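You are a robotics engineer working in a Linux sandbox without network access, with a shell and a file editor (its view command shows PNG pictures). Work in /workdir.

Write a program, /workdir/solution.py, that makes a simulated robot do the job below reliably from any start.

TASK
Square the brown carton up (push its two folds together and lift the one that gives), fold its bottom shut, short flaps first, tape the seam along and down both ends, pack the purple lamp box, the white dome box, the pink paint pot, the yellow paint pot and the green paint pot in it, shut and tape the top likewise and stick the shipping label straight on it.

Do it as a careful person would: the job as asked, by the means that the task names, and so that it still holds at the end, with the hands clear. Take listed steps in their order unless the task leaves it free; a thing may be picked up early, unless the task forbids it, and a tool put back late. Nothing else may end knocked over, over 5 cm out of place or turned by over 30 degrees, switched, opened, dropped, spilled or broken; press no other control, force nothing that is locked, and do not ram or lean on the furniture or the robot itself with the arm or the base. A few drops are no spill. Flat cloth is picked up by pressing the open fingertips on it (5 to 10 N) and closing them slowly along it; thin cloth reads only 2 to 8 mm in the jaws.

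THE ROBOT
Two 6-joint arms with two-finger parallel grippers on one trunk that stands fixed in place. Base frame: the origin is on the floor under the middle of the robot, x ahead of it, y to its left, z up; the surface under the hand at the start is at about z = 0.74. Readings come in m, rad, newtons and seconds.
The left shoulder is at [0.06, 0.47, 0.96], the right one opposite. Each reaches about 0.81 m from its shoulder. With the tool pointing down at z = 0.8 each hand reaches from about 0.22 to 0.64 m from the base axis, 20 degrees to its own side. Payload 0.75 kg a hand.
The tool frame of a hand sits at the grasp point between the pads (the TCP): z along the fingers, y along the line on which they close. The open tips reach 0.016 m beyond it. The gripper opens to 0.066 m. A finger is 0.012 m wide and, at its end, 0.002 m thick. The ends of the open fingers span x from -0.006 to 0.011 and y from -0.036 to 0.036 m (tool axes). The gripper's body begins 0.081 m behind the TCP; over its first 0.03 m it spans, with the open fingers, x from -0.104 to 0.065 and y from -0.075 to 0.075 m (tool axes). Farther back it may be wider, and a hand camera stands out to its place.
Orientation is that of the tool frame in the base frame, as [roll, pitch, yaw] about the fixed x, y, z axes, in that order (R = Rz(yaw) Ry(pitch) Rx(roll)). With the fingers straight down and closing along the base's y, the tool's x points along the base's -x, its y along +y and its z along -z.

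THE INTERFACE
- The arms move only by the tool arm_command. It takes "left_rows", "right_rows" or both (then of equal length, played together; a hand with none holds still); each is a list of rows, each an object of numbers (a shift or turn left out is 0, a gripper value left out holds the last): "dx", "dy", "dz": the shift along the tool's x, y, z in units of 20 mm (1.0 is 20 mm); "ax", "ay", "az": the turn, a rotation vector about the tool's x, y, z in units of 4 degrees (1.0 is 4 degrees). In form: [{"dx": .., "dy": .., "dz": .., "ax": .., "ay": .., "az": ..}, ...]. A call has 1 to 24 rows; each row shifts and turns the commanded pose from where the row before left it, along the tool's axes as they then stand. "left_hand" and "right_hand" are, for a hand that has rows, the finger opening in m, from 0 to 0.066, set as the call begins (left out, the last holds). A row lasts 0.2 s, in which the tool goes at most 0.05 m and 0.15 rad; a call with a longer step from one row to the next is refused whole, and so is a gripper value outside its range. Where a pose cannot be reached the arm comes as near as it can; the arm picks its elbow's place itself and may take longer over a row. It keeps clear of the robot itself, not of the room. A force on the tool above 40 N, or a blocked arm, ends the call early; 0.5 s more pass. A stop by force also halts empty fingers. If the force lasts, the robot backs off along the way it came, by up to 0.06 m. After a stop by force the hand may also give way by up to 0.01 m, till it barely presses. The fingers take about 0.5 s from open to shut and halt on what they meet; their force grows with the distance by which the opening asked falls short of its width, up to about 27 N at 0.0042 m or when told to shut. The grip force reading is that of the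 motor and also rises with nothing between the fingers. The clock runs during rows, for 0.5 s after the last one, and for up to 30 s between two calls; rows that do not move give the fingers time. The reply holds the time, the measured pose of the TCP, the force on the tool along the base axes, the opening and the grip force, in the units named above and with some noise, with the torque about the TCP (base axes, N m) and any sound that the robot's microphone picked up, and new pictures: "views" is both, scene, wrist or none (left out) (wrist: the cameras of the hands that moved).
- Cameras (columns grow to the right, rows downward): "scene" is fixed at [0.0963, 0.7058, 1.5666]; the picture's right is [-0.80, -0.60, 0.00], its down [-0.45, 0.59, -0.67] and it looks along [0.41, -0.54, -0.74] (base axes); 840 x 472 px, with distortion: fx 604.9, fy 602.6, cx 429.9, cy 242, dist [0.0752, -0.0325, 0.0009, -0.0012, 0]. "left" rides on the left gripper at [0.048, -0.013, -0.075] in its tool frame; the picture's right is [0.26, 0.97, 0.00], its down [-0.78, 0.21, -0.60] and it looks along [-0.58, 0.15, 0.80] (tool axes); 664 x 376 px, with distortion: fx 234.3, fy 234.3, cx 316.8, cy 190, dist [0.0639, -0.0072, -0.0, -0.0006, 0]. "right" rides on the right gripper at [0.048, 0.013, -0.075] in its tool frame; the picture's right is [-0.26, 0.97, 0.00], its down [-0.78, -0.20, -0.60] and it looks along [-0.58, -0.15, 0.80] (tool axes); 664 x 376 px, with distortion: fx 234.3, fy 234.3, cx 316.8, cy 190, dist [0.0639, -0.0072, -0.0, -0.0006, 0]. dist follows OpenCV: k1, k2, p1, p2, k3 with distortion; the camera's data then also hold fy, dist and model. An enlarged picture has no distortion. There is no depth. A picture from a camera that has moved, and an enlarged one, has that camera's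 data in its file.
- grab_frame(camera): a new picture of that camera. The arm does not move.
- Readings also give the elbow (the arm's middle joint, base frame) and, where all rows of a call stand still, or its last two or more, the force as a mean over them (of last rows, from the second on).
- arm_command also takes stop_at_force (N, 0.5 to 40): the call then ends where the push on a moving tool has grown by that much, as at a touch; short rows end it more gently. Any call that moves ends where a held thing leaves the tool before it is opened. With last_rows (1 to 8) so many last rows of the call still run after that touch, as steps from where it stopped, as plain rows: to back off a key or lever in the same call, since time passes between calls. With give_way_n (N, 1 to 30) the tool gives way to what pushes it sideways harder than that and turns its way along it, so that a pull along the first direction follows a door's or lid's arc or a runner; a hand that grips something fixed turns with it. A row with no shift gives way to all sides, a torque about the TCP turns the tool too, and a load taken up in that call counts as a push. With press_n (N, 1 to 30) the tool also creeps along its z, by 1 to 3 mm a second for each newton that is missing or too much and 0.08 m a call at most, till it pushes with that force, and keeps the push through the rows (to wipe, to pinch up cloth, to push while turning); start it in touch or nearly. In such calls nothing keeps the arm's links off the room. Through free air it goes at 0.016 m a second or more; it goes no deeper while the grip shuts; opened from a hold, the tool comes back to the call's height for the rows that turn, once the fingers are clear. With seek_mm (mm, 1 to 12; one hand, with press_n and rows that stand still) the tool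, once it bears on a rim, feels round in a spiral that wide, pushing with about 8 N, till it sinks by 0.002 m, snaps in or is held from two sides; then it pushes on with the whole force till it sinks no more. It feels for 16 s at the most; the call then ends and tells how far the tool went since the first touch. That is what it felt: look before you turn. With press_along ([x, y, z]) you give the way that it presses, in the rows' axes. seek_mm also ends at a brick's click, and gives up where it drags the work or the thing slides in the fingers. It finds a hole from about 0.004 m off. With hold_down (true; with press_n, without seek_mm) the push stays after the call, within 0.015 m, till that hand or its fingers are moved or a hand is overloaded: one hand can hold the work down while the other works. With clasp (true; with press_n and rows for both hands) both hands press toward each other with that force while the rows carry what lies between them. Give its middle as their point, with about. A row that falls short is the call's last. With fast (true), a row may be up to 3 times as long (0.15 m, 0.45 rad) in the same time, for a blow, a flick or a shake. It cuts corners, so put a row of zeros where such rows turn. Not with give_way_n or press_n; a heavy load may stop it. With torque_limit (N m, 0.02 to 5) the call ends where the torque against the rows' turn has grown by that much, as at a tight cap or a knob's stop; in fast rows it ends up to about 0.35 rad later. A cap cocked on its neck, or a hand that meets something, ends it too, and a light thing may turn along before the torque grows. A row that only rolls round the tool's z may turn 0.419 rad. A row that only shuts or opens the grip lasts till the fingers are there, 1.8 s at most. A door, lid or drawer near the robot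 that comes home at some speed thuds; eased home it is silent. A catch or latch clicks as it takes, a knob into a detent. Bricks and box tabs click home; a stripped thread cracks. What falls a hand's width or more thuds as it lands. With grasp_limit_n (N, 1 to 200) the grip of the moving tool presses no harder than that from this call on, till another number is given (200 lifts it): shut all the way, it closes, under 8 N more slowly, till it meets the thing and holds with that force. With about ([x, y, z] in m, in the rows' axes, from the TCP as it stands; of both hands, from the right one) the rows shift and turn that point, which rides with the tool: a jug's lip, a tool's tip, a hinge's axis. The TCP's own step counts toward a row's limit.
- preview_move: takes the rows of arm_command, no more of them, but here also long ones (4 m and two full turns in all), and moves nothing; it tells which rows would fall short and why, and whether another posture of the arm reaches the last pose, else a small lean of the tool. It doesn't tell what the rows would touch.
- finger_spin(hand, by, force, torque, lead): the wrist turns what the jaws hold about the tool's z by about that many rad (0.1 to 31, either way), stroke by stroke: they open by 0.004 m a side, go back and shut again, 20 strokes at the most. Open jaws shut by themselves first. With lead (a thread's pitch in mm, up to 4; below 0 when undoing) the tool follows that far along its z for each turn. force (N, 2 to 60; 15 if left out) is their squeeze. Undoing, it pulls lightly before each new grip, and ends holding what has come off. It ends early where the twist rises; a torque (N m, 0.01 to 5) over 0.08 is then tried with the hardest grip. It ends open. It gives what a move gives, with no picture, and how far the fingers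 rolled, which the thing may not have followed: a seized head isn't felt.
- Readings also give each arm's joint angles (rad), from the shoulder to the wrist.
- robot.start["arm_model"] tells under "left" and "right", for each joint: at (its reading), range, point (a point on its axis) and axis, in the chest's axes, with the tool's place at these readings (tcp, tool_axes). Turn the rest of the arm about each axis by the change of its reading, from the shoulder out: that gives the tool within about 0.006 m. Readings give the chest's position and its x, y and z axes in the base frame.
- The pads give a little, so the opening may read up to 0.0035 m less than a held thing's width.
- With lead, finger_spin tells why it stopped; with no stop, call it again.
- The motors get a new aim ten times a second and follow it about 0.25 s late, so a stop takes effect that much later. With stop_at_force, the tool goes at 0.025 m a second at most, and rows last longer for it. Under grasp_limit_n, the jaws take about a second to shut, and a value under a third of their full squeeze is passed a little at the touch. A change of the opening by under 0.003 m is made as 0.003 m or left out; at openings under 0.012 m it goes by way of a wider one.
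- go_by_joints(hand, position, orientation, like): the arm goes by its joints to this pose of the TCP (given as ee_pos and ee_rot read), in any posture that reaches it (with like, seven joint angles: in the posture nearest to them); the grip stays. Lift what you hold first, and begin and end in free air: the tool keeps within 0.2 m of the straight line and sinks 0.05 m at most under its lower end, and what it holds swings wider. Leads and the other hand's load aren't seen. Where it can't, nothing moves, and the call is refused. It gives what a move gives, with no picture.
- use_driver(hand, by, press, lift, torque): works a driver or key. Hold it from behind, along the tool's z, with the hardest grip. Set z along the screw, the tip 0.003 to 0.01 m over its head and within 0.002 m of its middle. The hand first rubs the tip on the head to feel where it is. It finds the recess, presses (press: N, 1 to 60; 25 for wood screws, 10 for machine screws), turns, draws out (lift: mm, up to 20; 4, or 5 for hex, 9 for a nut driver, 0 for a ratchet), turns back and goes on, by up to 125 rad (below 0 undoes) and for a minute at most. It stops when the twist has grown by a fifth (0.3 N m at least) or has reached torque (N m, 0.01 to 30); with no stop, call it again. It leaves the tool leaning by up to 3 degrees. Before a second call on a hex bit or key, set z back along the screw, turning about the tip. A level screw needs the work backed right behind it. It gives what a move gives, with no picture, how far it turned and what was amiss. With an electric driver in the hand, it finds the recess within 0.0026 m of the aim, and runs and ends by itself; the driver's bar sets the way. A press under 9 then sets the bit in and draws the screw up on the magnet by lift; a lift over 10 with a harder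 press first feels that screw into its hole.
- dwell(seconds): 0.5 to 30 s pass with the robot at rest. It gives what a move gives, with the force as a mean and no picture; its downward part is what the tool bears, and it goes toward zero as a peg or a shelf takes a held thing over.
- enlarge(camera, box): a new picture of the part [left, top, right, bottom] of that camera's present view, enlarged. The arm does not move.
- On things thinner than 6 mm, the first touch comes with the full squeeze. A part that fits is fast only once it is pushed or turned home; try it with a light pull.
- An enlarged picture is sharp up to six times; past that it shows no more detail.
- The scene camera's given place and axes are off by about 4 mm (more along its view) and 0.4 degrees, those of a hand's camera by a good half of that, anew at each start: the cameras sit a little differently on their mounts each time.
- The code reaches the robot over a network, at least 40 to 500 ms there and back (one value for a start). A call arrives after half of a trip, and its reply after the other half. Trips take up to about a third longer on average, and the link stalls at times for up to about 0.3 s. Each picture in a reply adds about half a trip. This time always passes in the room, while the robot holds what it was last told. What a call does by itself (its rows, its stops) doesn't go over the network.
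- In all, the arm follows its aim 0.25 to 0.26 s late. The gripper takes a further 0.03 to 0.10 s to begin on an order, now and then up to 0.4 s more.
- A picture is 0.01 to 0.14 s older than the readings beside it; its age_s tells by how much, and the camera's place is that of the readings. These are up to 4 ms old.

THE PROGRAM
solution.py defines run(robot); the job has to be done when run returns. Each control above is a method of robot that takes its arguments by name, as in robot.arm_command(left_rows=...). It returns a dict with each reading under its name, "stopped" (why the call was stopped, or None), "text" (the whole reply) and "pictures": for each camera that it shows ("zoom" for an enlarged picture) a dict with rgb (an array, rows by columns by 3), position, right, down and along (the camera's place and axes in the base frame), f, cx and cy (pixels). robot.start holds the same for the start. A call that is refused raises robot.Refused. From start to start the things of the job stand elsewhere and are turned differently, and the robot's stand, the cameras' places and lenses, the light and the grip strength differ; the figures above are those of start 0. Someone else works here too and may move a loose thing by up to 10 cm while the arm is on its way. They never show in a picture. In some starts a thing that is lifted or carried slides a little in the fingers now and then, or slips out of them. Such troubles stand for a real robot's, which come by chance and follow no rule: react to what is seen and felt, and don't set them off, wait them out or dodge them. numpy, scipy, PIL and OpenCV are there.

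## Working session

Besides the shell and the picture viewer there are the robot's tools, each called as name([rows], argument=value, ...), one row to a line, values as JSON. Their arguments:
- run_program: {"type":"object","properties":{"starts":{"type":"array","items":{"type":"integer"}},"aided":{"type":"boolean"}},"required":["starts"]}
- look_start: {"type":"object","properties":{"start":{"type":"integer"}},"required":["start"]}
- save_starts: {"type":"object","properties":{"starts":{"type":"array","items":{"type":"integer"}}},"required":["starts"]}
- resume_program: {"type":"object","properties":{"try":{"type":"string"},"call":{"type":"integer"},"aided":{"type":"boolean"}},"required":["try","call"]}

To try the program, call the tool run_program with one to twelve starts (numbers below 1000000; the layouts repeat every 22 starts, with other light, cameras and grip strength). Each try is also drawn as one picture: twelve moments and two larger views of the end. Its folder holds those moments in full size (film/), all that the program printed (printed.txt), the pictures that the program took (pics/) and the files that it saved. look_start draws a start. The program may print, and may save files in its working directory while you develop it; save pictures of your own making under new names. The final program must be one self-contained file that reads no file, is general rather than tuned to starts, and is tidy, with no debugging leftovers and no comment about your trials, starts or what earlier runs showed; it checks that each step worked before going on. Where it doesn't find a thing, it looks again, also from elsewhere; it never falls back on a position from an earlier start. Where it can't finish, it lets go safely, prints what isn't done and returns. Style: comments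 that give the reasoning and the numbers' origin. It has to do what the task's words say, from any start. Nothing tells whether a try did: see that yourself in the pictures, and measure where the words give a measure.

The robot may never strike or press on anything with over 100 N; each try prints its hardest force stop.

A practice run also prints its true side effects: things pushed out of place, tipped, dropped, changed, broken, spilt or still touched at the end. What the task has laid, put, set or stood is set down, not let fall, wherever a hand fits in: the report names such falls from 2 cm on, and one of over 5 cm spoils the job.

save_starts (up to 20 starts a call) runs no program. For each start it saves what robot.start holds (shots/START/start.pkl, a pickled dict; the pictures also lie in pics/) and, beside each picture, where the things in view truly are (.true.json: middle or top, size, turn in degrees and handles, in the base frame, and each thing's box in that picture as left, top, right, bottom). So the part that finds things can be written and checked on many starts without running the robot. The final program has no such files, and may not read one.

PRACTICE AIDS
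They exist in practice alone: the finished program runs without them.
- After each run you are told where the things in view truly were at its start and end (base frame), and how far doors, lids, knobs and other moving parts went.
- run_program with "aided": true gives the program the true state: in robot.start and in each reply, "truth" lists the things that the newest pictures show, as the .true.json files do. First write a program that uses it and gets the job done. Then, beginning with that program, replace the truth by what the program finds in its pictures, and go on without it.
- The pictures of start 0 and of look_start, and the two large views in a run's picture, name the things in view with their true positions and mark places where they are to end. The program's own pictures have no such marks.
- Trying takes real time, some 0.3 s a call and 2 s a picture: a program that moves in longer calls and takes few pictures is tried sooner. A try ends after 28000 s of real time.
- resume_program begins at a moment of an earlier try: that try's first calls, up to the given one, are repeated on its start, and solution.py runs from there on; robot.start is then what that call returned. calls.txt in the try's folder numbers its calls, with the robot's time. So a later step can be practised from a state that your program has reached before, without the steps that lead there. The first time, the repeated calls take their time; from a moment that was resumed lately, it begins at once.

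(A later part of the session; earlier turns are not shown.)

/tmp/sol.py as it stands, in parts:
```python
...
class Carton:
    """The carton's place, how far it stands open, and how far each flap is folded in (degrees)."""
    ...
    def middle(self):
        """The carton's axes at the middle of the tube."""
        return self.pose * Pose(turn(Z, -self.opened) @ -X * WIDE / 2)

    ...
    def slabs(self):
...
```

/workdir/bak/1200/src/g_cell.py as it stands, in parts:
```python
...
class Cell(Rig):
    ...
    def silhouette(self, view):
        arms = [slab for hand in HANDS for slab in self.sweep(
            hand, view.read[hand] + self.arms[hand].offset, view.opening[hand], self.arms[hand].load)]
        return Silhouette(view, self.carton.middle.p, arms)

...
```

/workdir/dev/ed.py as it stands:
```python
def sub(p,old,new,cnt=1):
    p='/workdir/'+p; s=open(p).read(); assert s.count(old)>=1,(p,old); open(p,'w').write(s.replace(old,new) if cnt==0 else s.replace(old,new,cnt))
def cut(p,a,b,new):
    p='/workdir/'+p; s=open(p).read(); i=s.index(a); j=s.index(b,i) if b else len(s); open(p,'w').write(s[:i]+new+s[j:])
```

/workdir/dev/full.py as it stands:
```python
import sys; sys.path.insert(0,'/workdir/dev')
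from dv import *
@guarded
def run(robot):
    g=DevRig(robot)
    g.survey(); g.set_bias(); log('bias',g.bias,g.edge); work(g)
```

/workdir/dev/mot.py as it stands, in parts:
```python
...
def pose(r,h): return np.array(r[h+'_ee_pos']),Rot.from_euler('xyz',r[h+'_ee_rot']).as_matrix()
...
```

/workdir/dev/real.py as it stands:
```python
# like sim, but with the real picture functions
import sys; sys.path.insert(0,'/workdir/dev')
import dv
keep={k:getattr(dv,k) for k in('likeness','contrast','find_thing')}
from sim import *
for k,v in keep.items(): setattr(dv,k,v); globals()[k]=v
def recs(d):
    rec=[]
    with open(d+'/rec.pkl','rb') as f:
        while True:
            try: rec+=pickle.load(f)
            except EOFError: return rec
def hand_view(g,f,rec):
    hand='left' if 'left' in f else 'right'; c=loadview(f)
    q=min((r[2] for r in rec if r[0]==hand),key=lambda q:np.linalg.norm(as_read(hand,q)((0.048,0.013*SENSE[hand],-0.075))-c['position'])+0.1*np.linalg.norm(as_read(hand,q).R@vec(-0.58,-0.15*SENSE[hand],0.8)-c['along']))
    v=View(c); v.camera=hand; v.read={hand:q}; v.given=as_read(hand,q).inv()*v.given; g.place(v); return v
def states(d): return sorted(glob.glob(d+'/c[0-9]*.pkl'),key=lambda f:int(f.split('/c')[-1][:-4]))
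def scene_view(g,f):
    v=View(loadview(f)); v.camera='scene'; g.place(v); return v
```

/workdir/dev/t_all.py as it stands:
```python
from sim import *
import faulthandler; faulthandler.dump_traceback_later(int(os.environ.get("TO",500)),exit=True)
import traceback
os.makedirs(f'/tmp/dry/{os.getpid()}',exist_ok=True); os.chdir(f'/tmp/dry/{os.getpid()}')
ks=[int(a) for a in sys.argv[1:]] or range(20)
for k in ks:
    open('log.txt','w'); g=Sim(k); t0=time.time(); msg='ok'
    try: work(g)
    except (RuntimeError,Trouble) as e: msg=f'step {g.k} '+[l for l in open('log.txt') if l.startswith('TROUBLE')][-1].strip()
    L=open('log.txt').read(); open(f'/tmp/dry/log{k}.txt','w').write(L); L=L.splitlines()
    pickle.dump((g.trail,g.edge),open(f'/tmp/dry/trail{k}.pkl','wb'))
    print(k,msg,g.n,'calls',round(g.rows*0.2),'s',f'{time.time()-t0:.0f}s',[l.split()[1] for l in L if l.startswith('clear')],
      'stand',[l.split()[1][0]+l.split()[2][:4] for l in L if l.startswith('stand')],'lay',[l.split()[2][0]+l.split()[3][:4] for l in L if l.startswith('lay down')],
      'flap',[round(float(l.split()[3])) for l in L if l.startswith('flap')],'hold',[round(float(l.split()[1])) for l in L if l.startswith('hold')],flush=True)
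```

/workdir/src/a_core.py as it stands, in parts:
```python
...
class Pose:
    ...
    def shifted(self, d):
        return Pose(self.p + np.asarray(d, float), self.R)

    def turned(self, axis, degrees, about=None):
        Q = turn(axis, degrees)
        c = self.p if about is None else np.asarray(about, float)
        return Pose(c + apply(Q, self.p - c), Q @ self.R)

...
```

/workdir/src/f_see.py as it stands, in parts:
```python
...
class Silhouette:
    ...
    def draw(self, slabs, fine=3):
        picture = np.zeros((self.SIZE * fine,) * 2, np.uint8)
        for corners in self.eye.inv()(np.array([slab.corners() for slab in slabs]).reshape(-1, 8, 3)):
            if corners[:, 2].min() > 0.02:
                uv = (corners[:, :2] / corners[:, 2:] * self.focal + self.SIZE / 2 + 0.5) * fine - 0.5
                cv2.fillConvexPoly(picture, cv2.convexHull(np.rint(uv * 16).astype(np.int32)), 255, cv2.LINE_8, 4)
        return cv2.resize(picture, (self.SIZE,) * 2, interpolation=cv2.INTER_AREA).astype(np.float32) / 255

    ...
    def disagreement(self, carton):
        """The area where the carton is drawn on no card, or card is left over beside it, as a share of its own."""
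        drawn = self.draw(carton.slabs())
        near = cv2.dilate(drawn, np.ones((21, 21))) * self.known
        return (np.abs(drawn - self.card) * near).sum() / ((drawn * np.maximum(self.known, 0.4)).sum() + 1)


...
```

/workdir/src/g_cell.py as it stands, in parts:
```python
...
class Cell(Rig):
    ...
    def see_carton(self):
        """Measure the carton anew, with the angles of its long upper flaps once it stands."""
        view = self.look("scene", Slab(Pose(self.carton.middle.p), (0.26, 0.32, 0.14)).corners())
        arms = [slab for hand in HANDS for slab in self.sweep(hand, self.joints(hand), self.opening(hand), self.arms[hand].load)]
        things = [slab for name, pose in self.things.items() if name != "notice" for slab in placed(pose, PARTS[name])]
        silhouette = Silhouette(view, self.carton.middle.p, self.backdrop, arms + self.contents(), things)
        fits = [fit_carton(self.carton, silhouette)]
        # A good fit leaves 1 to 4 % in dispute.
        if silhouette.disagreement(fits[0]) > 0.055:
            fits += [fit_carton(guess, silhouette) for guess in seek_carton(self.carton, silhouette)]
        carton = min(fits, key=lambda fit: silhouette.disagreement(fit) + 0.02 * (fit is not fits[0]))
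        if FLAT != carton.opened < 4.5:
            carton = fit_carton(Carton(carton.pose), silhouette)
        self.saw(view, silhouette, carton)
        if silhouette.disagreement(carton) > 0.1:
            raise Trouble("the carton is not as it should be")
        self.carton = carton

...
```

View /workdir/v/m1.png

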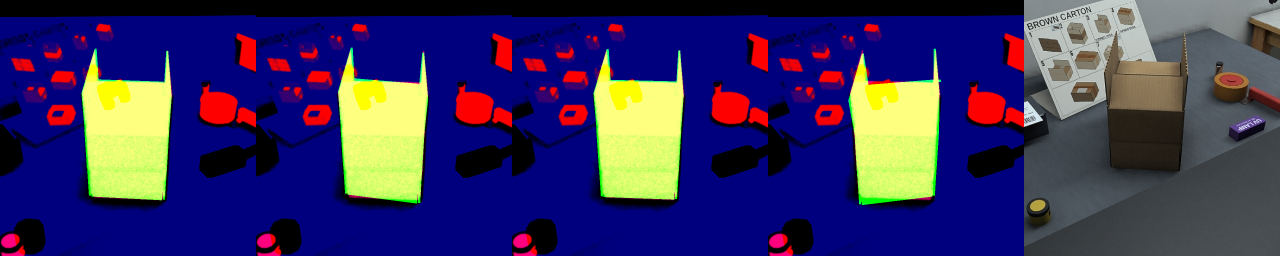

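```bash
cd /workdir/dev && cat > t_y2.py <<'E'
from real import *
def d2(s,c):
    drawn=s.draw(c.slabs()); near=cv2.dilate(drawn,np.ones((21,21)))*s.known
    return ((np.abs(drawn-s.card)>0.6)*near).sum()/((drawn*np.maximum(s.known,0.4)).sum()+1)
for d in sorted(glob.glob('/workdir/runs/09[02]_*')):
    A=[]
    for f in sorted(glob.glob(d+'/see*.pkl')):
        try: v,c0,free,c,T,n,(s,)=pickle.load(open(f,'rb'))
        except Exception: continue
        sh=lambda v:Carton(c.pose.shifted(v),c.opened,c.flaps); tn=Carton(c.pose.turned(Z,12,c.middle.p),c.opened,c.flaps)
        A.append([s.disagreement(c),d2(s,c),s.disagreement(sh(Y*0.01)),d2(s,sh(Y*0.01)),s.disagreement(tn),d2(s,tn),n])
    if A: A=np.array(A); print(d[-11:],len(A),'med',np.round(np.median(A,0)[:6],3),'max',np.round(A.max(0)[:2],3),A[A[:,1].argmax(),6],'min',np.round(A.min(0)[2:6],3))
E
python t_y2.py
```

```text
090_start29 8 med [0.034 0.018 0.084 0.072 0.138 0.127] max [0.049 0.027] 249.0 min [0.075 0.065 0.124 0.114]
092_start20 40 med [0.03  0.012 0.073 0.056 0.132 0.106] max [0.06  0.031] 432.0 min [0.045 0.028 0.065 0.05 ]
092_start21 38 med [0.02  0.006 0.054 0.043 0.111 0.099] max [0.032 0.014] 472.0 min [0.034 0.022 0.069 0.058]
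092_start30 37 med [0.019 0.006 0.052 0.041 0.112 0.098] max [0.028 0.011] 559.0 min [0.024 0.014 0.049 0.041]
092_start32 29 med [0.016 0.005 0.064 0.055 0.098 0.093] max [0.041 0.025] 317.0 min [0.045 0.033 0.071 0.064]
092_start34 22 med [0.025 0.009 0.079 0.068 0.126 0.117] max [0.029 0.014] 163.0 min [0.045 0.036 0.106 0.096]
092_start35 44 med [0.02  0.006 0.074 0.063 0.147 0.135] max [0.04  0.016] 132.0 min [0.041 0.028 0.075 0.065]
092_start36 38 med [0.048 0.009 0.092 0.058 0.141 0.109] max [0.067 0.017] 67.0 min [0.067 0.047 0.095 0.073]
092_start37 17 med [0.023 0.009 0.048 0.033 0.15  0.14 ] max [0.09 0.08] 169.0 min [0.031 0.021 0.087 0.082]
```

```bash
cd /workdir && python - <<'E'
import sys; sys.path.insert(0,'dev')
from ed import *
sub('src/f_see.py','return (np.abs(drawn - self.card) * near).sum()','return ((np.abs(drawn - self.card) > 0.6) * near).sum()')
sub('src/g_cell.py','''leaves 1 to 4 % in dispute.
        if silhouette.disagreement(fits[0]) > 0.055:''','''leaves 0.5 to 3 % in dispute.
        if silhouette.disagreement(fits[0]) > 0.035:''')
sub('src/g_cell.py','if silhouette.disagreement(carton) > 0.1:','if silhouette.disagreement(carton) > 0.09:')
E
grep -n "disagreement" src/*.py | grep -v "^src/g_cell\|d_calib"; cat dev/s.sh; cp dev/full.py solution.py; cd dev; timeout 500 python t_all.py 3 9 2>&1 | tail -8
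```

```text
src/f_see.py:216:    def disagreement(self, carton):
#!/bin/bash
# one-screen summary of runs: s.sh 070
cd /workdir; for R in runs/$1_*; do echo "## $R $(grep '^===' $R/log.txt | tail -1) $(grep '^DONE' $R/log.txt | cut -c1-22) $(grep '^label' $R/log.txt | sed 's/np.float64//g; s/array//g' | cut -c1-70)"; awk '/^===/{s=$2" "$3} /^TROUBLE|Error|^dv\./{print "   ["s"]",$0}' $R/log.txt | sed 's/np.float64//g' | cut -c1-${W:-170} | uniq | head -${N:-6}; done
3 ok 388 calls 723 s 113s ['lamp', 'green', 'pink'] stand ['l5.83', 'l0.35'] lay ['l2.77'] flap [7, 7, 2, 1, 5, 7, 1, 2, 1, 2] hold [0, 1, 0, 0, 0, 1, 0, 0, 0]
9 ok 402 calls 769 s 95s ['lamp', 'pink'] stand ['l6.40', 'l0.41'] lay ['l2.94'] flap [7, 7, 1, 1, 2, 6, 1, 2, 1, 2] hold [0, 1, 0, 0, 0, 1, 0, 0, 0]
```

run_program(starts=[23,25,20,32,34,37,26,27,28,33,38,39], aided=true)

```text
start 23: the program ran to its end; ended at 703 s after 286 calls; force stops 1, the hardest at 41 N; side effects: parcel back bottom is still touched; parcel front bottom is still touched; picture: runs/095_start23/film.png
truly, at the start (base frame, m): brown carton middle [0.446, 0.067, 0.742], turned -75.0 degrees; purple lamp box middle [0.281, -0.249, 0.756], turned 82.0 degrees; brown carton inside top [0.403, 0.056, 0.828], turned -75.0 degrees; white dome box middle [0.345, -0.593, 0.76], turned -7.0 degrees; pink paint pot middle [0.437, 0.356, 0.76], turned -90.0 degrees; yellow paint pot middle [0.314, 0.264, 0.76], turned 47.0 degrees; green paint pot middle [0.404, 0.449, 0.76], turned 35.0 degrees; shipping label middle [0.615, 0.227, 0.815], turned -89.0 degrees; brown carton back bottom flap middle [0.4, -0.121, 0.752], turned to 0.0 degrees (shut 90.0, open 0.0); brown carton right bottom flap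 middle [0.413, -0.154, 0.745], turned to -0.0 degrees (shut 90.0, open 0.0); brown carton back wall middle [0.491, -0.097, 0.752], turned to 178.0 degrees (shut 90.0, open 0.0); brown carton front bottom flap middle [0.355, 0.043, 0.742], turned to 0.0 degrees (shut 90.0, open 0.0); brown carton left bottom flap middle [0.35, 0.077, 0.749], turned to 0.0 degrees (shut 90.0, open 0.0); brown carton left wall middle [0.437, 0.101, 0.749], turned to 2.0 degrees (shut 90.0, open 0.0); brown carton back top flap middle [0.581, -0.072, 0.752], turned to 0.0 degrees (shut 90.0, open 0.0); brown carton front top flap middle [0.536, 0.092, 0.742], turned to 0.0 degrees (shut 90.0, open 0.0)
truly, at the end (base frame, m): brown carton middle [0.323, -0.072, 0.876], turned -40.0 degrees; purple lamp box middle [0.288, -0.304, 0.756], turned 90.0 degrees; brown carton inside top [0.379, -0.005, 0.921], turned -40.0 degrees; white dome box middle [0.345, -0.593, 0.76], turned -7.0 degrees; pink paint pot middle [0.437, 0.356, 0.76], turned -90.0 degrees; yellow paint pot middle [0.31, 0.304, 0.76], turned 52.0 degrees; green paint pot middle [0.404, 0.449, 0.76], turned 35.0 degrees; shipping label middle [0.615, 0.227, 0.815], turned -89.0 degrees; brown carton left bottom flap middle [0.32, 0.042, 0.921], turned to 92.9 degrees (shut 90.0, open 0.0); brown carton front bottom flap middle [0.35, -0.04, 0.941], turned to 71.5 degrees (shut 90.0, open 0.0); brown carton back bottom flap middle [0.413, 0.025, 0.939], turned to 73.9 degrees (shut 90.0, open 0.0); brown carton left wall middle [0.289, 0.071, 0.876], turned to 87.7 degrees (shut 90.0, open 0.0); brown carton back wall middle [0.44, 0.057, 0.876], turned to 92.3 degrees (shut 90.0, open 0.0); brown carton right bottom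 flap middle [0.443, -0.057, 0.921], turned to 92.8 degrees (shut 90.0, open 0.0); brown carton left top flap middle [0.289, 0.071, 0.786], turned to -0.0 degrees (shut 90.0, open 0.0); brown carton right wall middle [0.475, -0.086, 0.876], turned to 87.7 degrees (shut 90.0, open 0.0)
truly, parts that move: brown carton back bottom flap turns from 90 (shut) to 0 (open) degrees: 0 at the start, -3.8 to 90.4 on the way, 73.9 at the end; brown carton right bottom flap turns from 90 (shut) to 0 (open) degrees: -0 at the start, -0 to 152.8 on the way, 92.8 at the end; brown carton back wall turns from 90 (shut) to 0 (open) degrees: 178 at the start, 45 to 178 on the way, 92.3 at the end; brown carton front bottom flap turns from 90 (shut) to 0 (open) degrees: 0 at the start, -3.6 to 90.4 on the way, 71.5 at the end; brown carton left bottom flap turns from 90 (shut) to 0 (open) degrees: 0 at the start, 0 to 152.9 on the way, 92.9 at the end; brown carton left wall turns from 90 (shut) to 0 (open) degrees: 2 at the start, 2 to 135 on the way, 87.7 at the end; brown carton back top flap turns from 90 (shut) to 0 (open) degrees: 0 at the start, 0 to 1.7 on the way, 0.4 at the end; brown carton front top flap turns from 90 (shut) to 0 (open) degrees: 0 at the start, 0 to 1.6 on the way, 0.8 at the end
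Trouble: a move was stopped (stopped in row 5 (right hand): the held thing left the tool; the commanded pose is now the measured one).
Trouble: a move was stopped (stopped in row 3 (left hand): the force on the tool passed its limit at 41 N (the readings are from after the stop); the commanded pose is now the measured one).
Trouble: a flap does not give.
Trouble: a move was stopped (stopped in row 10 (right hand): the held thing left the tool; the commanded pose is now the measured one).
Trouble: the left hand did not come to rest on the carton.
Trouble: the left hand did not come to rest on the carton.
Trouble: the left hand did not come to rest on the carton.
Trouble: the left hand did not come to rest on the carton.
Trouble: the left hand did not come to rest on the carton.
Trouble: the left hand did not come to rest on the carton.
EXC dv.Trouble: the step failed each time

start 25: the program ran to its end; ended at 1591 s after 642 calls; force stops 0; side effects: none; picture: runs/095_start25/film.png
truly, at the start (base frame, m): purple lamp box middle [0.393, -0.333, 0.756], turned -62.0 degrees; brown carton inside top [0.439, 0.016, 0.828], turned -98.0 degrees; white dome box middle [0.396, -0.559, 0.76], turned 169.0 degrees; pink paint pot middle [0.464, 0.237, 0.76], turned -103.0 degrees; yellow paint pot middle [0.454, 0.363, 0.76], turned -91.0 degrees; green paint pot middle [0.38, 0.273, 0.76], turned -134.0 degrees; shipping label middle [0.666, 0.187, 0.815], turned -79.0 degrees; brown carton back bottom flap middle [0.365, -0.145, 0.752], turned to 0.0 degrees (shut 90.0, open 0.0); brown carton left bottom flap middle [0.399, 0.058, 0.749], turned to 0.0 degrees (shut 90.0, open 0.0); brown carton right bottom flap middle [0.364, -0.18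, 0.745], turned to -0.0 degrees (shut 90.0, open 0.0); brown carton front bottom flap middle [0.39, 0.023, 0.742], turned to 0.0 degrees (shut 90.0, open 0.0); brown carton back wall middle [0.458, -0.158, 0.752], turned to 178.0 degrees (shut 90.0, open 0.0); brown carton left wall middle [0.488, 0.045, 0.749], turned to 2.0 degrees (shut 90.0, open 0.0); brown carton right wall middle [0.453, -0.193, 0.745], turned to 2.0 degrees (shut 90.0, open 0.0); brown carton left top flap middle [0.577, 0.031, 0.749], turned to 0.0 degrees (shut 90.0, open 0.0); brown carton back top flap middle [0.551, -0.172, 0.752], turned to 0.0 degrees (shut 90.0, open 0.0)
truly, at the end (base frame, m): shipping label middle [0.387, -0.041, 0.845], turned -135.0 degrees; brown carton left top flap middle [0.368, 0.046, 0.835], turned to 95.7 degrees (shut 90.0, open 0.0)
truly, parts that move: brown carton back bottom flap turns from 90 (shut) to 0 (open) degrees: 0 at the start, -2.4 to 90.4 on the way, 90 at the end; brown carton left bottom flap turns from 90 (shut) to 0 (open) degrees: 0 at the start, 0 to 153.3 on the way, 89.7 at the end; brown carton right bottom flap turns from 90 (shut) to 0 (open) degrees: -0 at the start, -0 to 152 on the way, 89.7 at the end; brown carton front bottom flap turns from 90 (shut) to 0 (open) degrees: 0 at the start, 0 to 90.4 on the way, 90 at the end; brown carton back wall turns from 90 (shut) to 0 (open) degrees: 178 at the start, 45 to 178 on the way, 92.1 at the end; brown carton left wall turns from 90 (shut) to 0 (open) degrees: 2 at the start, 2 to 93.9 on the way, 87.9 at the end; brown carton right wall turns from 90 (shut) to 0 (open) degrees: 2 at the start, 2 to 135 on the way, 87.9 at the end; brown carton left top flap turns from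 90 (shut) to 0 (open) degrees: 0 at the start, 0 to 157.3 on the way, 95.7 at the end
/workdir/dev/dv.py:125: RuntimeWarning: Mean of empty slice.
  a,b=np.array(a),np.array(b); R=Rotation.align_vectors(b-b.mean(0),a-a.mean(0))[0].as_matrix()
  ret = ret.dtype.type(ret / rcount)
Trouble: a move was stopped (stopped in row 4 (left hand): the held thing left the tool; the commanded pose is now the measured one).
Trouble: the label was moved.
Trouble: the label was moved.
Trouble: the label was moved.

start 20: the program ran to its end; ended at 1659 s after 645 calls; force stops 0; side effects: none; picture: runs/095_start20/film.png
truly, at the start (base frame, m): brown carton middle [0.468, 0.112, 0.742], turned -93.0 degrees; purple lamp box middle [0.447, -0.383, 0.756], turned 5.0 degrees; brown carton inside top [0.423, 0.114, 0.828], turned -93.0 degrees; white dome box middle [0.387, -0.299, 0.76], turned 4.0 degrees; pink paint pot middle [0.597, 0.249, 0.76], turned 75.0 degrees; yellow paint pot middle [0.466, 0.419, 0.76], turned 122.0 degrees; green paint pot middle [0.494, 0.591, 0.76], turned 65.0 degrees; shipping label middle [0.715, 0.39, 0.815], turned -68.0 degrees; brown carton left bottom flap middle [0.38, 0.151, 0.749], turned to 0.0 degrees (shut 90.0, open 0.0); brown carton front bottom flap middle [0.374, 0.116, 0.742], turned to 0.0 degrees (shut 90.0, open 0.0); brown carton left wall middle [0.469, 0.147, 0.749], turned to 2.0 degrees (shut 90.0, open 0.0); brown carton back bottom flap middle [0.366, -0.054, 0.752], turned to 0.0 degrees (shut 90.0, open 0.0); brown carton right bottom flap middle [0.368, -0.089, 0.745], turned to -0.0 degrees (shut 90.0, open 0.0); brown carton left top flap middle [0.559, 0.142, 0.749], turned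 to 0.0 degrees (shut 90.0, open 0.0); brown carton back wall middle [0.46, -0.058, 0.752], turned to 178.0 degrees (shut 90.0, open 0.0); brown carton right wall middle [0.458, -0.093, 0.745], turned to 2.0 degrees (shut 90.0, open 0.0)
truly, at the end (base frame, m): brown carton middle [0.478, 0.065, 0.792], turned -43.0 degrees; shipping label middle [0.388, -0.03, 0.845], turned -133.0 degrees; brown carton left top flap middle [0.365, 0.054, 0.835], turned to 95.3 degrees (shut 90.0, open 0.0)
truly, parts that move: brown carton left bottom flap turns from 90 (shut) to 0 (open) degrees: 0 at the start, 0 to 153.8 on the way, 89.7 at the end; brown carton front bottom flap turns from 90 (shut) to 0 (open) degrees: 0 at the start, 0 to 90.4 on the way, 90 at the end; brown carton left wall turns from 90 (shut) to 0 (open) degrees: 2 at the start, 2 to 135 on the way, 87.7 at the end; brown carton back bottom flap turns from 90 (shut) to 0 (open) degrees: 0 at the start, -2.4 to 90.3 on the way, 90 at the end; brown carton right bottom flap turns from 90 (shut) to 0 (open) degrees: -0 at the start, -0 to 152 on the way, 89.7 at the end; brown carton left top flap turns from 90 (shut) to 0 (open) degrees: 0 at the start, 0 to 156.6 on the way, 95.3 at the end; brown carton back wall turns from 90 (shut) to 0 (open) degrees: 178 at the start, 45 to 178 on the way, 92.3 at the end; brown carton right wall turns from 90 (shut) to 0 (open) degrees: 2 at the start, 2 to 135 on the way, 87.7 at the end
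/workdir/dev/dv.py:125: UserWarning: Optimal rotation is not uniquely or poorly defined for the given sets of vectors.
  a,b=np.array(a),np.array(b); R=Rotation.align_vectors(b-b.mean(0),a-a.mean(0))[0].as_matrix()
Trouble: the tape does not take.

start 32: the program ran to its end; ended at 1437 s after 554 calls; force stops 0; side effects: none; picture: runs/095_start32/film.png
truly, at the start (base frame, m): purple lamp box middle [0.365, -0.36, 0.756], turned -86.0 degrees; brown carton inside top [0.435, 0.035, 0.828], turned -90.0 degrees; white dome box middle [0.378, -0.571, 0.76], turned 178.0 degrees; pink paint pot middle [0.357, 0.311, 0.76], turned 0.0 degrees; yellow paint pot middle [0.469, 0.304, 0.76], turned 65.0 degrees; green paint pot middle [0.479, 0.437, 0.76], turned 76.0 degrees; shipping label middle [0.555, 0.29, 0.815], turned -90.0 degrees; brown carton back bottom flap middle [0.386, -0.135, 0.752], turned to 0.0 degrees (shut 90.0, open 0.0); brown carton left bottom flap middle [0.39, 0.07, 0.749], turned to 0.0 degrees (shut 90.0, open 0.0); brown carton front bottom flap middle [0.386, 0.035, 0.742], turned to 0.0 degrees (shut 90.0, open 0.0); brown carton right bottom flap middle [0.39, -0.17, 0.745], turned to -0.0 degrees (shut 90.0, open 0.0); brown carton left wall middle [0.48, 0.07, 0.749], turned to 2.0 degrees (shut 90.0, open 0.0); brown carton back wall middle [0.48, -0.135, 0.752], turned to 178.0 degrees (shut 90.0, open 0.0); brown carton right wall middle [0.48, -0.17, 0.745], turned to 2.0 degrees (shut 90.0, open 0.0); brown carton left top flap middle [0.57, 0.07, 0.749], turned to 0.0 degrees (shut 90.0, open 0.0); label feeder middle [0.581, 0.29, 0.777], turned -90.0 degrees
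truly, at the end (base frame, m): brown carton middle [0.493, 0.062, 0.792], turned -40.0 degrees; shipping label middle [0.411, -0.034, 0.845], turned -129.0 degrees; label feeder middle [0.581, 0.29, 0.777], turned -90.0 degrees; brown carton left top flap middle [0.379, 0.045, 0.836], turned to 94.0 degrees (shut 90.0, open 0.0)
truly, parts that move: brown carton back bottom flap turns from 90 (shut) to 0 (open) degrees: 0 at the start, -2.4 to 90.4 on the way, 90 at the end; brown carton left bottom flap turns from 90 (shut) to 0 (open) degrees: 0 at the start, 0 to 153.7 on the way, 89.7 at the end; brown carton front bottom flap turns from 90 (shut) to 0 (open) degrees: 0 at the start, 0 to 90.4 on the way, 90 at the end; brown carton right bottom flap turns from 90 (shut) to 0 (open) degrees: -0 at the start, -0 to 152.5 on the way, 89.7 at the end; brown carton left wall turns from 90 (shut) to 0 (open) degrees: 2 at the start, 2 to 135 on the way, 88.2 at the end; brown carton back wall turns from 90 (shut) to 0 (open) degrees: 178 at the start, 45 to 178 on the way, 91.8 at the end; brown carton right wall turns from 90 (shut) to 0 (open) degrees: 2 at the start, 2 to 135 on the way, 88.2 at the end; brown carton left top flap turns from 90 (shut) to 0 (open) degrees: 0 at the start, 0 to 154.5 on the way, 94 at the end
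/workdir/dev/dv.py:125: RuntimeWarning: Mean of empty slice.
  a,b=np.array(a),np.array(b); R=Rotation.align_vectors(b-b.mean(0),a-a.mean(0))[0].as_matrix()
  ret = ret.dtype.type(ret / rcount)

start 34: the program ran to its end; ended at 1523 s after 589 calls; force stops 0; side effects: none; picture: runs/095_start34/film.png
truly, at the start (base frame, m): brown carton middle [0.405, -0.042, 0.742], turned -70.0 degrees; purple lamp box middle [0.317, -0.389, 0.756], turned -79.0 degrees; brown carton inside top [0.363, -0.057, 0.828], turned -70.0 degrees; white dome box middle [0.32, -0.551, 0.76], turned 140.0 degrees; pink paint pot middle [0.36, 0.164, 0.76], turned -6.0 degrees; yellow paint pot middle [0.49, 0.251, 0.76], turned -144.0 degrees; green paint pot middle [0.397, 0.368, 0.76], turned 7.0 degrees; shipping label middle [0.609, 0.191, 0.815], turned -82.0 degrees; brown carton back bottom flap middle [0.376, -0.234, 0.752], turned to 0.0 degrees (shut 90.0, open 0.0); brown carton back wall middle [0.464, -0.201, 0.752], turned to 178.0 degrees (shut 90.0, open 0.0); brown carton front bottom flap middle [0.317, -0.074, 0.742], turned to 0.0 degrees (shut 90.0, open 0.0); brown carton left bottom flap middle [0.309, -0.04, 0.749], turned to 0.0 degrees (shut 90.0, open 0.0); brown carton left wall middle [0.393, -0.009, 0.749], turned to 2.0 degrees (shut 90.0, open 0.0); brown carton back top flap middle [0.552, -0.169, 0.752], turned to 0.0 degrees (shut 90.0, open 0.0); brown carton front top flap middle [0.493, -0.01, 0.742], turned to 0.0 degrees (shut 90.0, open 0.0); brown carton left top flap middle [0.477, 0.022, 0.749], turned to 0.0 degrees (shut 90.0, open 0.0)
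truly, at the end (base frame, m): brown carton middle [0.462, 0.061, 0.792], turned -46.0 degrees; shipping label middle [0.434, 0.028, 0.845], turned -141.0 degrees; brown carton left top flap middle [0.344, 0.058, 0.835], turned to 95.1 degrees (shut 90.0, open 0.0); brown carton left wall middle [0.315, 0.09, 0.792], turned to 90.2 degrees (shut 90.0, open 0.0)
truly, parts that move: brown carton back bottom flap turns from 90 (shut) to 0 (open) degrees: 0 at the start, -2.4 to 90.5 on the way, 90 at the end; brown carton back wall turns from 90 (shut) to 0 (open) degrees: 178 at the start, 45 to 178 on the way, 89.8 at the end; brown carton front bottom flap turns from 90 (shut) to 0 (open) degrees: 0 at the start, 0 to 90.5 on the way, 90 at the end; brown carton left bottom flap turns from 90 (shut) to 0 (open) degrees: 0 at the start, 0 to 153.6 on the way, 89.7 at the end; brown carton left wall turns from 90 (shut) to 0 (open) degrees: 2 at the start, 2 to 135 on the way, 90.2 at the end; brown carton back top flap turns from 90 (shut) to 0 (open) degrees: 0 at the start, -72.2 to 90.6 on the way, 90.1 at the end; brown carton front top flap turns from 90 (shut) to 0 (open) degrees: 0 at the start, -76 to 90.6 on the way, 90.6 at the end; brown carton left top flap turns from 90 (shut) to 0 (open) degrees: 0 at the start, 0 to 153.5 on the way, 95.1 at the end
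/workdir/dev/dv.py:125: UserWarning: Optimal rotation is not uniquely or poorly defined for the given sets of vectors.
  a,b=np.array(a),np.array(b); R=Rotation.align_vectors(b-b.mean(0),a-a.mean(0))[0].as_matrix()

start 37: the program ran to its end; ended at 1141 s after 398 calls; force stops 0; side effects: none; picture: runs/095_start37/film.png
truly, at the start (base frame, m): brown carton middle [0.523, -0.007, 0.742], turned -90.0 degrees; purple lamp box middle [0.33, -0.252, 0.756], turned 129.0 degrees; brown carton inside top [0.479, -0.007, 0.828], turned -90.0 degrees; white dome box middle [0.438, -0.534, 0.76], turned 147.0 degrees; pink paint pot middle [0.336, 0.166, 0.76], turned 17.0 degrees; yellow paint pot middle [0.334, 0.072, 0.76], turned -81.0 degrees; green paint pot middle [0.543, 0.453, 0.76], turned -154.0 degrees; shipping label middle [0.434, 0.295, 0.815], turned -64.0 degrees; brown carton back bottom flap middle [0.431, -0.177, 0.752], turned to 0.0 degrees (shut 90.0, open 0.0); brown carton back wall middle [0.525, -0.177, 0.752], turned to 178.0 degrees (shut 90.0, open 0.0); brown carton front bottom flap middle [0.429, -0.008, 0.742], turned to 0.0 degrees (shut 90.0, open 0.0); brown carton left bottom flap middle [0.433, 0.028, 0.749], turned to 0.0 degrees (shut 90.0, open 0.0); label feeder middle [0.457, 0.307, 0.777], turned -64.0 degrees; brown carton left wall middle [0.523, 0.028, 0.749], turned to 2.0 degrees (shut 90.0, open 0.0); brown carton back top flap middle [0.619, -0.176, 0.752], turned to 0.0 degrees (shut 90.0, open 0.0); brown carton front top flap middle [0.617, -0.006, 0.742], turned to 0.0 degrees (shut 90.0, open 0.0)
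truly, at the end (base frame, m): brown carton middle [0.45, 0.055, 0.792], turned -42.0 degrees; purple lamp box middle [0.345, -0.412, 0.756], turned 150.0 degrees; brown carton inside top [0.391, -0.009, 0.748], turned -42.0 degrees; white dome box middle [0.438, -0.534, 0.76], turned 147.0 degrees; pink paint pot middle [0.315, 0.38, 0.76], turned 46.0 degrees; yellow paint pot middle [0.419, 0.442, 0.76], turned -33.0 degrees; green paint pot middle [0.543, 0.453, 0.76], turned -154.0 degrees; shipping label middle [0.434, 0.295, 0.815], turned -64.0 degrees; brown carton front top flap middle [0.45, 0.055, 0.886], turned to 0.1 degrees (shut 90.0, open 0.0); brown carton back top flap middle [0.332, -0.073, 0.886], turned to 0.6 degrees (shut 90.0, open 0.0); brown carton left top flap middle [0.3, 0.073, 0.882], turned to 0.0 degrees (shut 90.0, open 0.0); brown carton right top flap middle [0.478, -0.088, 0.882], turned to 5.8 degrees (shut 90.0, open 0.0); brown carton back wall middle [0.332, -0.073, 0.792], turned to 89.5 degrees (shut 90.0, open 0.0); brown carton left wall middle [0.3, 0.073, 0.792], turned to 90.5 degrees (shut 90.0, open 0.0); brown carton right wall middle [0.481, -0.091, 0.792], turned to 90.5 degrees (shut 90.0, open 0.0); brown carton back bottom flap middle [0.361, -0.041, 0.742], turned to 90.1 degrees (shut 90.0, open 0.0)
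truly, parts that move: brown carton back bottom flap turns from 90 (shut) to 0 (open) degrees: 0 at the start, -2.4 to 90.5 on the way, 90.1 at the end; brown carton back wall turns from 90 (shut) to 0 (open) degrees: 178 at the start, 45 to 178 on the way, 89.5 at the end; brown carton front bottom flap turns from 90 (shut) to 0 (open) degrees: 0 at the start, 0 to 90.5 on the way, 90.3 at the end; brown carton left bottom flap turns from 90 (shut) to 0 (open) degrees: 0 at the start, 0 to 153.6 on the way, 90.2 at the end; brown carton left wall turns from 90 (shut) to 0 (open) degrees: 2 at the start, 2 to 135 on the way, 90.5 at the end; brown carton back top flap turns from 90 (shut) to 0 (open) degrees: 0 at the start, -0.3 to 0.6 on the way, 0.6 at the end; brown carton front top flap turns from 90 (shut) to 0 (open) degrees: 0 at the start, -2.5 to 1.5 on the way, 0.1 at the end; brown carton left top flap turns from 90 (shut) to 0 (open) degrees: 0 at the start, 0 to 0 on the way, 0 at the end
Trouble: the carton was moved.
Trouble: the carton was moved.
Trouble: the carton was moved.
Trouble: the carton was moved.
Trouble: the carton was moved.
Trouble: the carton was moved.
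Trouble: the carton was moved.
EXC dv.Trouble: the step failed each time

start 26: the program ran to its end; ended at 1635 s after 584 calls; force stops 0; side effects: none; picture: runs/095_start26/film.png
truly, at the start (base frame, m): brown carton middle [0.457, -0.002, 0.742], turned -104.0 degrees; purple lamp box middle [0.35, -0.338, 0.756], turned 105.0 degrees; brown carton inside top [0.413, 0.009, 0.828], turned -104.0 degrees; white dome box middle [0.393, -0.492, 0.76], turned 2.0 degrees; pink paint pot middle [0.398, 0.329, 0.76], turned 32.0 degrees; yellow paint pot middle [0.552, 0.425, 0.76], turned 156.0 degrees; green paint pot middle [0.443, 0.518, 0.76], turned -97.0 degrees; shipping label middle [0.521, 0.289, 0.815], turned -88.0 degrees; brown carton back bottom flap middle [0.326, -0.145, 0.752], turned to 0.0 degrees (shut 90.0, open 0.0); brown carton back wall middle [0.417, -0.167, 0.752], turned to 178.0 degrees (shut 90.0, open 0.0); brown carton right bottom flap middle [0.321, -0.18, 0.745], turned to -0.0 degrees (shut 90.0, open 0.0); brown carton front bottom flap middle [0.366, 0.02, 0.742], turned to 0.0 degrees (shut 90.0, open 0.0); brown carton left bottom flap middle [0.378, 0.053, 0.749], turned to 0.0 degrees (shut 90.0, open 0.0); brown carton right wall middle [0.409, -0.201, 0.745], turned to 2.0 degrees (shut 90.0, open 0.0); brown carton left wall middle [0.465, 0.032, 0.749], turned to 2.0 degrees (shut 90.0, open 0.0); brown carton back top flap middle [0.508, -0.189, 0.752], turned to 0.0 degrees (shut 90.0, open 0.0)
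truly, at the end (base frame, m): brown carton middle [0.458, 0.055, 0.792], turned -43.0 degrees; shipping label middle [0.368, -0.04, 0.846], turned -134.0 degrees; label feeder middle [0.547, 0.29, 0.777], turned -88.0 degrees
truly, parts that move: brown carton back bottom flap turns from 90 (shut) to 0 (open) degrees: 0 at the start, -2.4 to 90.4 on the way, 90 at the end; brown carton back wall turns from 90 (shut) to 0 (open) degrees: 178 at the start, 45 to 178 on the way, 90.5 at the end; brown carton right bottom flap turns from 90 (shut) to 0 (open) degrees: -0 at the start, -0 to 152.3 on the way, 89.7 at the end; brown carton front bottom flap turns from 90 (shut) to 0 (open) degrees: 0 at the start, 0 to 90.5 on the way, 90 at the end; brown carton left bottom flap turns from 90 (shut) to 0 (open) degrees: 0 at the start, 0 to 153.6 on the way, 89.7 at the end; brown carton right wall turns from 90 (shut) to 0 (open) degrees: 2 at the start, 2 to 135 on the way, 89.5 at the end; brown carton left wall turns from 90 (shut) to 0 (open) degrees: 2 at the start, 2 to 135 on the way, 89.5 at the end; brown carton back top flap turns from 90 (shut) to 0 (open) degrees: 0 at the start, -70.2 to 90.5 on the way, 90.2 at the end
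/workdir/dev/dv.py:125: RuntimeWarning: Mean of empty slice.
  a,b=np.array(a),np.array(b); R=Rotation.align_vectors(b-b.mean(0),a-a.mean(0))[0].as_matrix()
  ret = ret.dtype.type(ret / rcount)

start 27: the program ran to its end; ended at 1543 s after 613 calls; force stops 0; side effects: none; picture: runs/095_start27/film.png
truly, at the start (base frame, m): brown carton middle [0.436, 0.017, 0.742], turned -106.0 degrees; purple lamp box middle [0.29, -0.362, 0.756], turned -103.0 degrees; brown carton inside top [0.393, 0.029, 0.828], turned -106.0 degrees; white dome box middle [0.388, -0.519, 0.76], turned 52.0 degrees; pink paint pot middle [0.373, 0.33, 0.76], turned -133.0 degrees; yellow paint pot middle [0.458, 0.497, 0.76], turned 144.0 degrees; green paint pot middle [0.288, 0.194, 0.76], turned 130.0 degrees; shipping label middle [0.497, 0.279, 0.815], turned -93.0 degrees; label feeder middle [0.523, 0.278, 0.777], turned -93.0 degrees; brown carton left bottom flap middle [0.359, 0.075, 0.749], turned to 0.0 degrees (shut 90.0, open 0.0); brown carton front bottom flap middle [0.346, 0.043, 0.742], turned to 0.0 degrees (shut 90.0, open 0.0); brown carton left wall middle [0.445, 0.051, 0.749], turned to 2.0 degrees (shut 90.0, open 0.0); brown carton back bottom flap middle [0.299, -0.121, 0.752], turned to 0.0 degrees (shut 90.0, open 0.0); brown carton right bottom flap middle [0.293, -0.155, 0.745], turned to -0.0 degrees (shut 90.0, open 0.0); brown carton back wall middle [0.389, -0.146, 0.752], turned to 178.0 degrees (shut 90.0, open 0.0); brown carton left top flap middle [0.532, 0.026, 0.749], turned to 0.0 degrees (shut 90.0, open 0.0)
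truly, at the end (base frame, m): brown carton middle [0.464, 0.059, 0.792], turned -46.0 degrees; shipping label middle [0.366, -0.029, 0.845], turned -136.0 degrees; red tape gun middle [0.507, -0.324, 0.769], turned -7.0 degrees; label feeder middle [0.523, 0.278, 0.777], turned -93.0 degrees; brown carton right top flap middle [0.456, -0.056, 0.834], turned to 96.2 degrees (shut 90.0, open 0.0)
truly, parts that move: brown carton left bottom flap turns from 90 (shut) to 0 (open) degrees: 0 at the start, 0 to 153.5 on the way, 89.7 at the end; brown carton front bottom flap turns from 90 (shut) to 0 (open) degrees: 0 at the start, 0 to 90.4 on the way, 90 at the end; brown carton left wall turns from 90 (shut) to 0 (open) degrees: 2 at the start, 2 to 135 on the way, 90.8 at the end; brown carton back bottom flap turns from 90 (shut) to 0 (open) degrees: 0 at the start, -2.4 to 90.4 on the way, 90 at the end; brown carton right bottom flap turns from 90 (shut) to 0 (open) degrees: -0 at the start, -0 to 152.6 on the way, 89.7 at the end; brown carton back wall turns from 90 (shut) to 0 (open) degrees: 178 at the start, 45 to 178 on the way, 89.2 at the end; brown carton left top flap turns from 90 (shut) to 0 (open) degrees: 0 at the start, 0 to 152.9 on the way, 93.3 at the end; brown carton back top flap turns from 90 (shut) to 0 (open) degrees: 0 at the start, -75.6 to 90.5 on the way, 90.2 at the end
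Trouble: the green is not in the left hand as it should be.

start 28: the program ran to its end; ended at 1518 s after 582 calls; force stops 0; side effects: none; picture: runs/095_start28/film.png
truly, at the start (base frame, m): brown carton middle [0.46, -0.01, 0.742], turned -93.0 degrees; purple lamp box middle [0.385, -0.452, 0.756], turned -90.0 degrees; brown carton inside top [0.415, -0.008, 0.828], turned -93.0 degrees; white dome box middle [0.57, -0.622, 0.76], turned 157.0 degrees; pink paint pot middle [0.463, 0.227, 0.76], turned 1.0 degrees; yellow paint pot middle [0.402, 0.325, 0.76], turned -61.0 degrees; green paint pot middle [0.514, 0.344, 0.76], turned -67.0 degrees; shipping label middle [0.626, 0.25, 0.815], turned -74.0 degrees; brown carton back bottom flap middle [0.357, -0.175, 0.752], turned to 0.0 degrees (shut 90.0, open 0.0); brown carton back wall middle [0.451, -0.18, 0.752], turned to 178.0 degrees (shut 90.0, open 0.0); brown carton back top flap middle [0.544, -0.184, 0.752], turned to 0.0 degrees (shut 90.0, open 0.0); brown carton front bottom flap middle [0.366, -0.005, 0.742], turned to 0.0 degrees (shut 90.0, open 0.0); brown carton left bottom flap middle [0.372, 0.03, 0.749], turned to 0.0 degrees (shut 90.0, open 0.0); brown carton left wall middle [0.461, 0.025, 0.749], turned to 2.0 degrees (shut 90.0, open 0.0); brown carton front top flap middle [0.553, -0.015, 0.742], turned to 0.0 degrees (shut 90.0, open 0.0); brown carton left top flap middle [0.551, 0.02, 0.749], turned to 0.0 degrees (shut 90.0, open 0.0)
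truly, at the end (base frame, m): brown carton middle [0.49, 0.062, 0.792], turned -44.0 degrees; shipping label middle [0.4, -0.028, 0.845], turned -133.0 degrees; red tape gun middle [0.599, -0.455, 0.769], turned 6.0 degrees; brown carton back top flap middle [0.404, -0.036, 0.843], turned to 90.2 degrees (shut 90.0, open 0.0); brown carton right top flap middle [0.487, -0.058, 0.837], turned to 92.8 degrees (shut 90.0, open 0.0)
truly, parts that move: brown carton back bottom flap turns from 90 (shut) to 0 (open) degrees: 0 at the start, -2.4 to 90.4 on the way, 90 at the end; brown carton back wall turns from 90 (shut) to 0 (open) degrees: 178 at the start, 45 to 178 on the way, 92.2 at the end; brown carton back top flap turns from 90 (shut) to 0 (open) degrees: 0 at the start, -71.3 to 90.4 on the way, 90.2 at the end; brown carton front bottom flap turns from 90 (shut) to 0 (open) degrees: 0 at the start, 0 to 90.4 on the way, 90 at the end; brown carton left bottom flap turns from 90 (shut) to 0 (open) degrees: 0 at the start, 0 to 153.3 on the way, 89.7 at the end; brown carton left wall turns from 90 (shut) to 0 (open) degrees: 2 at the start, 2 to 135 on the way, 87.8 at the end; brown carton front top flap turns from 90 (shut) to 0 (open) degrees: 0 at the start, -75.7 to 90.4 on the way, 90.3 at the end; brown carton left top flap turns from 90 (shut) to 0 (open) degrees: 0 at the start, 0 to 157.4 on the way, 95.9 at the end
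Trouble: a move was stopped (stopped in row 5 (left hand): the held thing left the tool; the commanded pose is now the measured one).
Trouble: the label was moved.

start 33: the program ran to its end; ended at 1531 s after 569 calls; force stops 0; side effects: none; picture: runs/095_start33/film.png
truly, at the start (base frame, m): brown carton middle [0.48, 0.085, 0.742], turned -90.0 degrees; purple lamp box middle [0.445, -0.481, 0.756], turned 147.0 degrees; brown carton inside top [0.435, 0.085, 0.828], turned -90.0 degrees; white dome box middle [0.313, -0.424, 0.76], turned 169.0 degrees; pink paint pot middle [0.404, 0.252, 0.76], turned 4.0 degrees; yellow paint pot middle [0.43, 0.347, 0.76], turned -136.0 degrees; green paint pot middle [0.457, 0.494, 0.76], turned -67.0 degrees; shipping label middle [0.555, 0.34, 0.815], turned -90.0 degrees; brown carton back bottom flap middle [0.386, -0.085, 0.752], turned to 0.0 degrees (shut 90.0, open 0.0); brown carton back wall middle [0.48, -0.085, 0.752], turned to 178.0 degrees (shut 90.0, open 0.0); brown carton front bottom flap middle [0.386, 0.085, 0.742], turned to 0.0 degrees (shut 90.0, open 0.0); brown carton left bottom flap middle [0.39, 0.12, 0.749], turned to 0.0 degrees (shut 90.0, open 0.0); brown carton back top flap middle [0.574, -0.085, 0.752], turned to 0.0 degrees (shut 90.0, open 0.0); label feeder middle [0.581, 0.34, 0.777], turned -90.0 degrees; brown carton left wall middle [0.48, 0.12, 0.749], turned to 2.0 degrees (shut 90.0, open 0.0); brown carton front top flap middle [0.574, 0.085, 0.742], turned to 0.0 degrees (shut 90.0, open 0.0)
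truly, at the end (base frame, m): brown carton middle [0.448, 0.057, 0.792], turned -44.0 degrees; shipping label middle [0.358, -0.036, 0.845], turned -134.0 degrees; red tape gun middle [0.558, -0.34, 0.769], turned 13.0 degrees; brown carton right top flap middle [0.444, -0.059, 0.834], turned to 96.5 degrees (shut 90.0, open 0.0)
truly, parts that move: brown carton back bottom flap turns from 90 (shut) to 0 (open) degrees: 0 at the start, -2.5 to 90.5 on the way, 90 at the end; brown carton back wall turns from 90 (shut) to 0 (open) degrees: 178 at the start, 45 to 178 on the way, 89.1 at the end; brown carton front bottom flap turns from 90 (shut) to 0 (open) degrees: 0 at the start, 0 to 90.4 on the way, 90 at the end; brown carton left bottom flap turns from 90 (shut) to 0 (open) degrees: 0 at the start, 0 to 154.2 on the way, 89.7 at the end; brown carton back top flap turns from 90 (shut) to 0 (open) degrees: 0 at the start, -72.4 to 90.5 on the way, 90.3 at the end; brown carton left wall turns from 90 (shut) to 0 (open) degrees: 2 at the start, 2 to 135 on the way, 90.9 at the end; brown carton front top flap turns from 90 (shut) to 0 (open) degrees: 0 at the start, -72.6 to 90.6 on the way, 90.5 at the end; brown carton left top flap turns from 90 (shut) to 0 (open) degrees: 0 at the start, 0 to 156.5 on the way, 95.5 at the end

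start 38: the program ran to its end; ended at 1478 s after 550 calls; force stops 0; side effects: none; picture: runs/095_start38/film.png
truly, at the start (base frame, m): brown carton middle [0.4, 0.094, 0.742], turned -82.0 degrees; purple lamp box middle [0.35, -0.272, 0.756], turned -84.0 degrees; brown carton inside top [0.356, 0.088, 0.828], turned -82.0 degrees; white dome box middle [0.366, -0.396, 0.76], turned 116.0 degrees; pink paint pot middle [0.57, 0.545, 0.76], turned -175.0 degrees; yellow paint pot middle [0.428, 0.547, 0.76], turned -60.0 degrees; green paint pot middle [0.374, 0.341, 0.76], turned -52.0 degrees; shipping label middle [0.553, 0.357, 0.815], turned -89.0 degrees; brown carton back bottom flap middle [0.331, -0.087, 0.752], turned to 0.0 degrees (shut 90.0, open 0.0); brown carton back wall middle [0.424, -0.074, 0.752], turned to 178.0 degrees (shut 90.0, open 0.0); brown carton front bottom flap middle [0.307, 0.081, 0.742], turned to 0.0 degrees (shut 90.0, open 0.0); brown carton back top flap middle [0.517, -0.061, 0.752], turned to 0.0 degrees (shut 90.0, open 0.0); brown carton left bottom flap middle [0.306, 0.116, 0.749], turned to 0.0 degrees (shut 90.0, open 0.0); brown carton left wall middle [0.395, 0.129, 0.749], turned to 2.0 degrees (shut 90.0, open 0.0); label feeder middle [0.579, 0.358, 0.777], turned -89.0 degrees; brown carton front top flap middle [0.493, 0.107, 0.742], turned to 0.0 degrees (shut 90.0, open 0.0)
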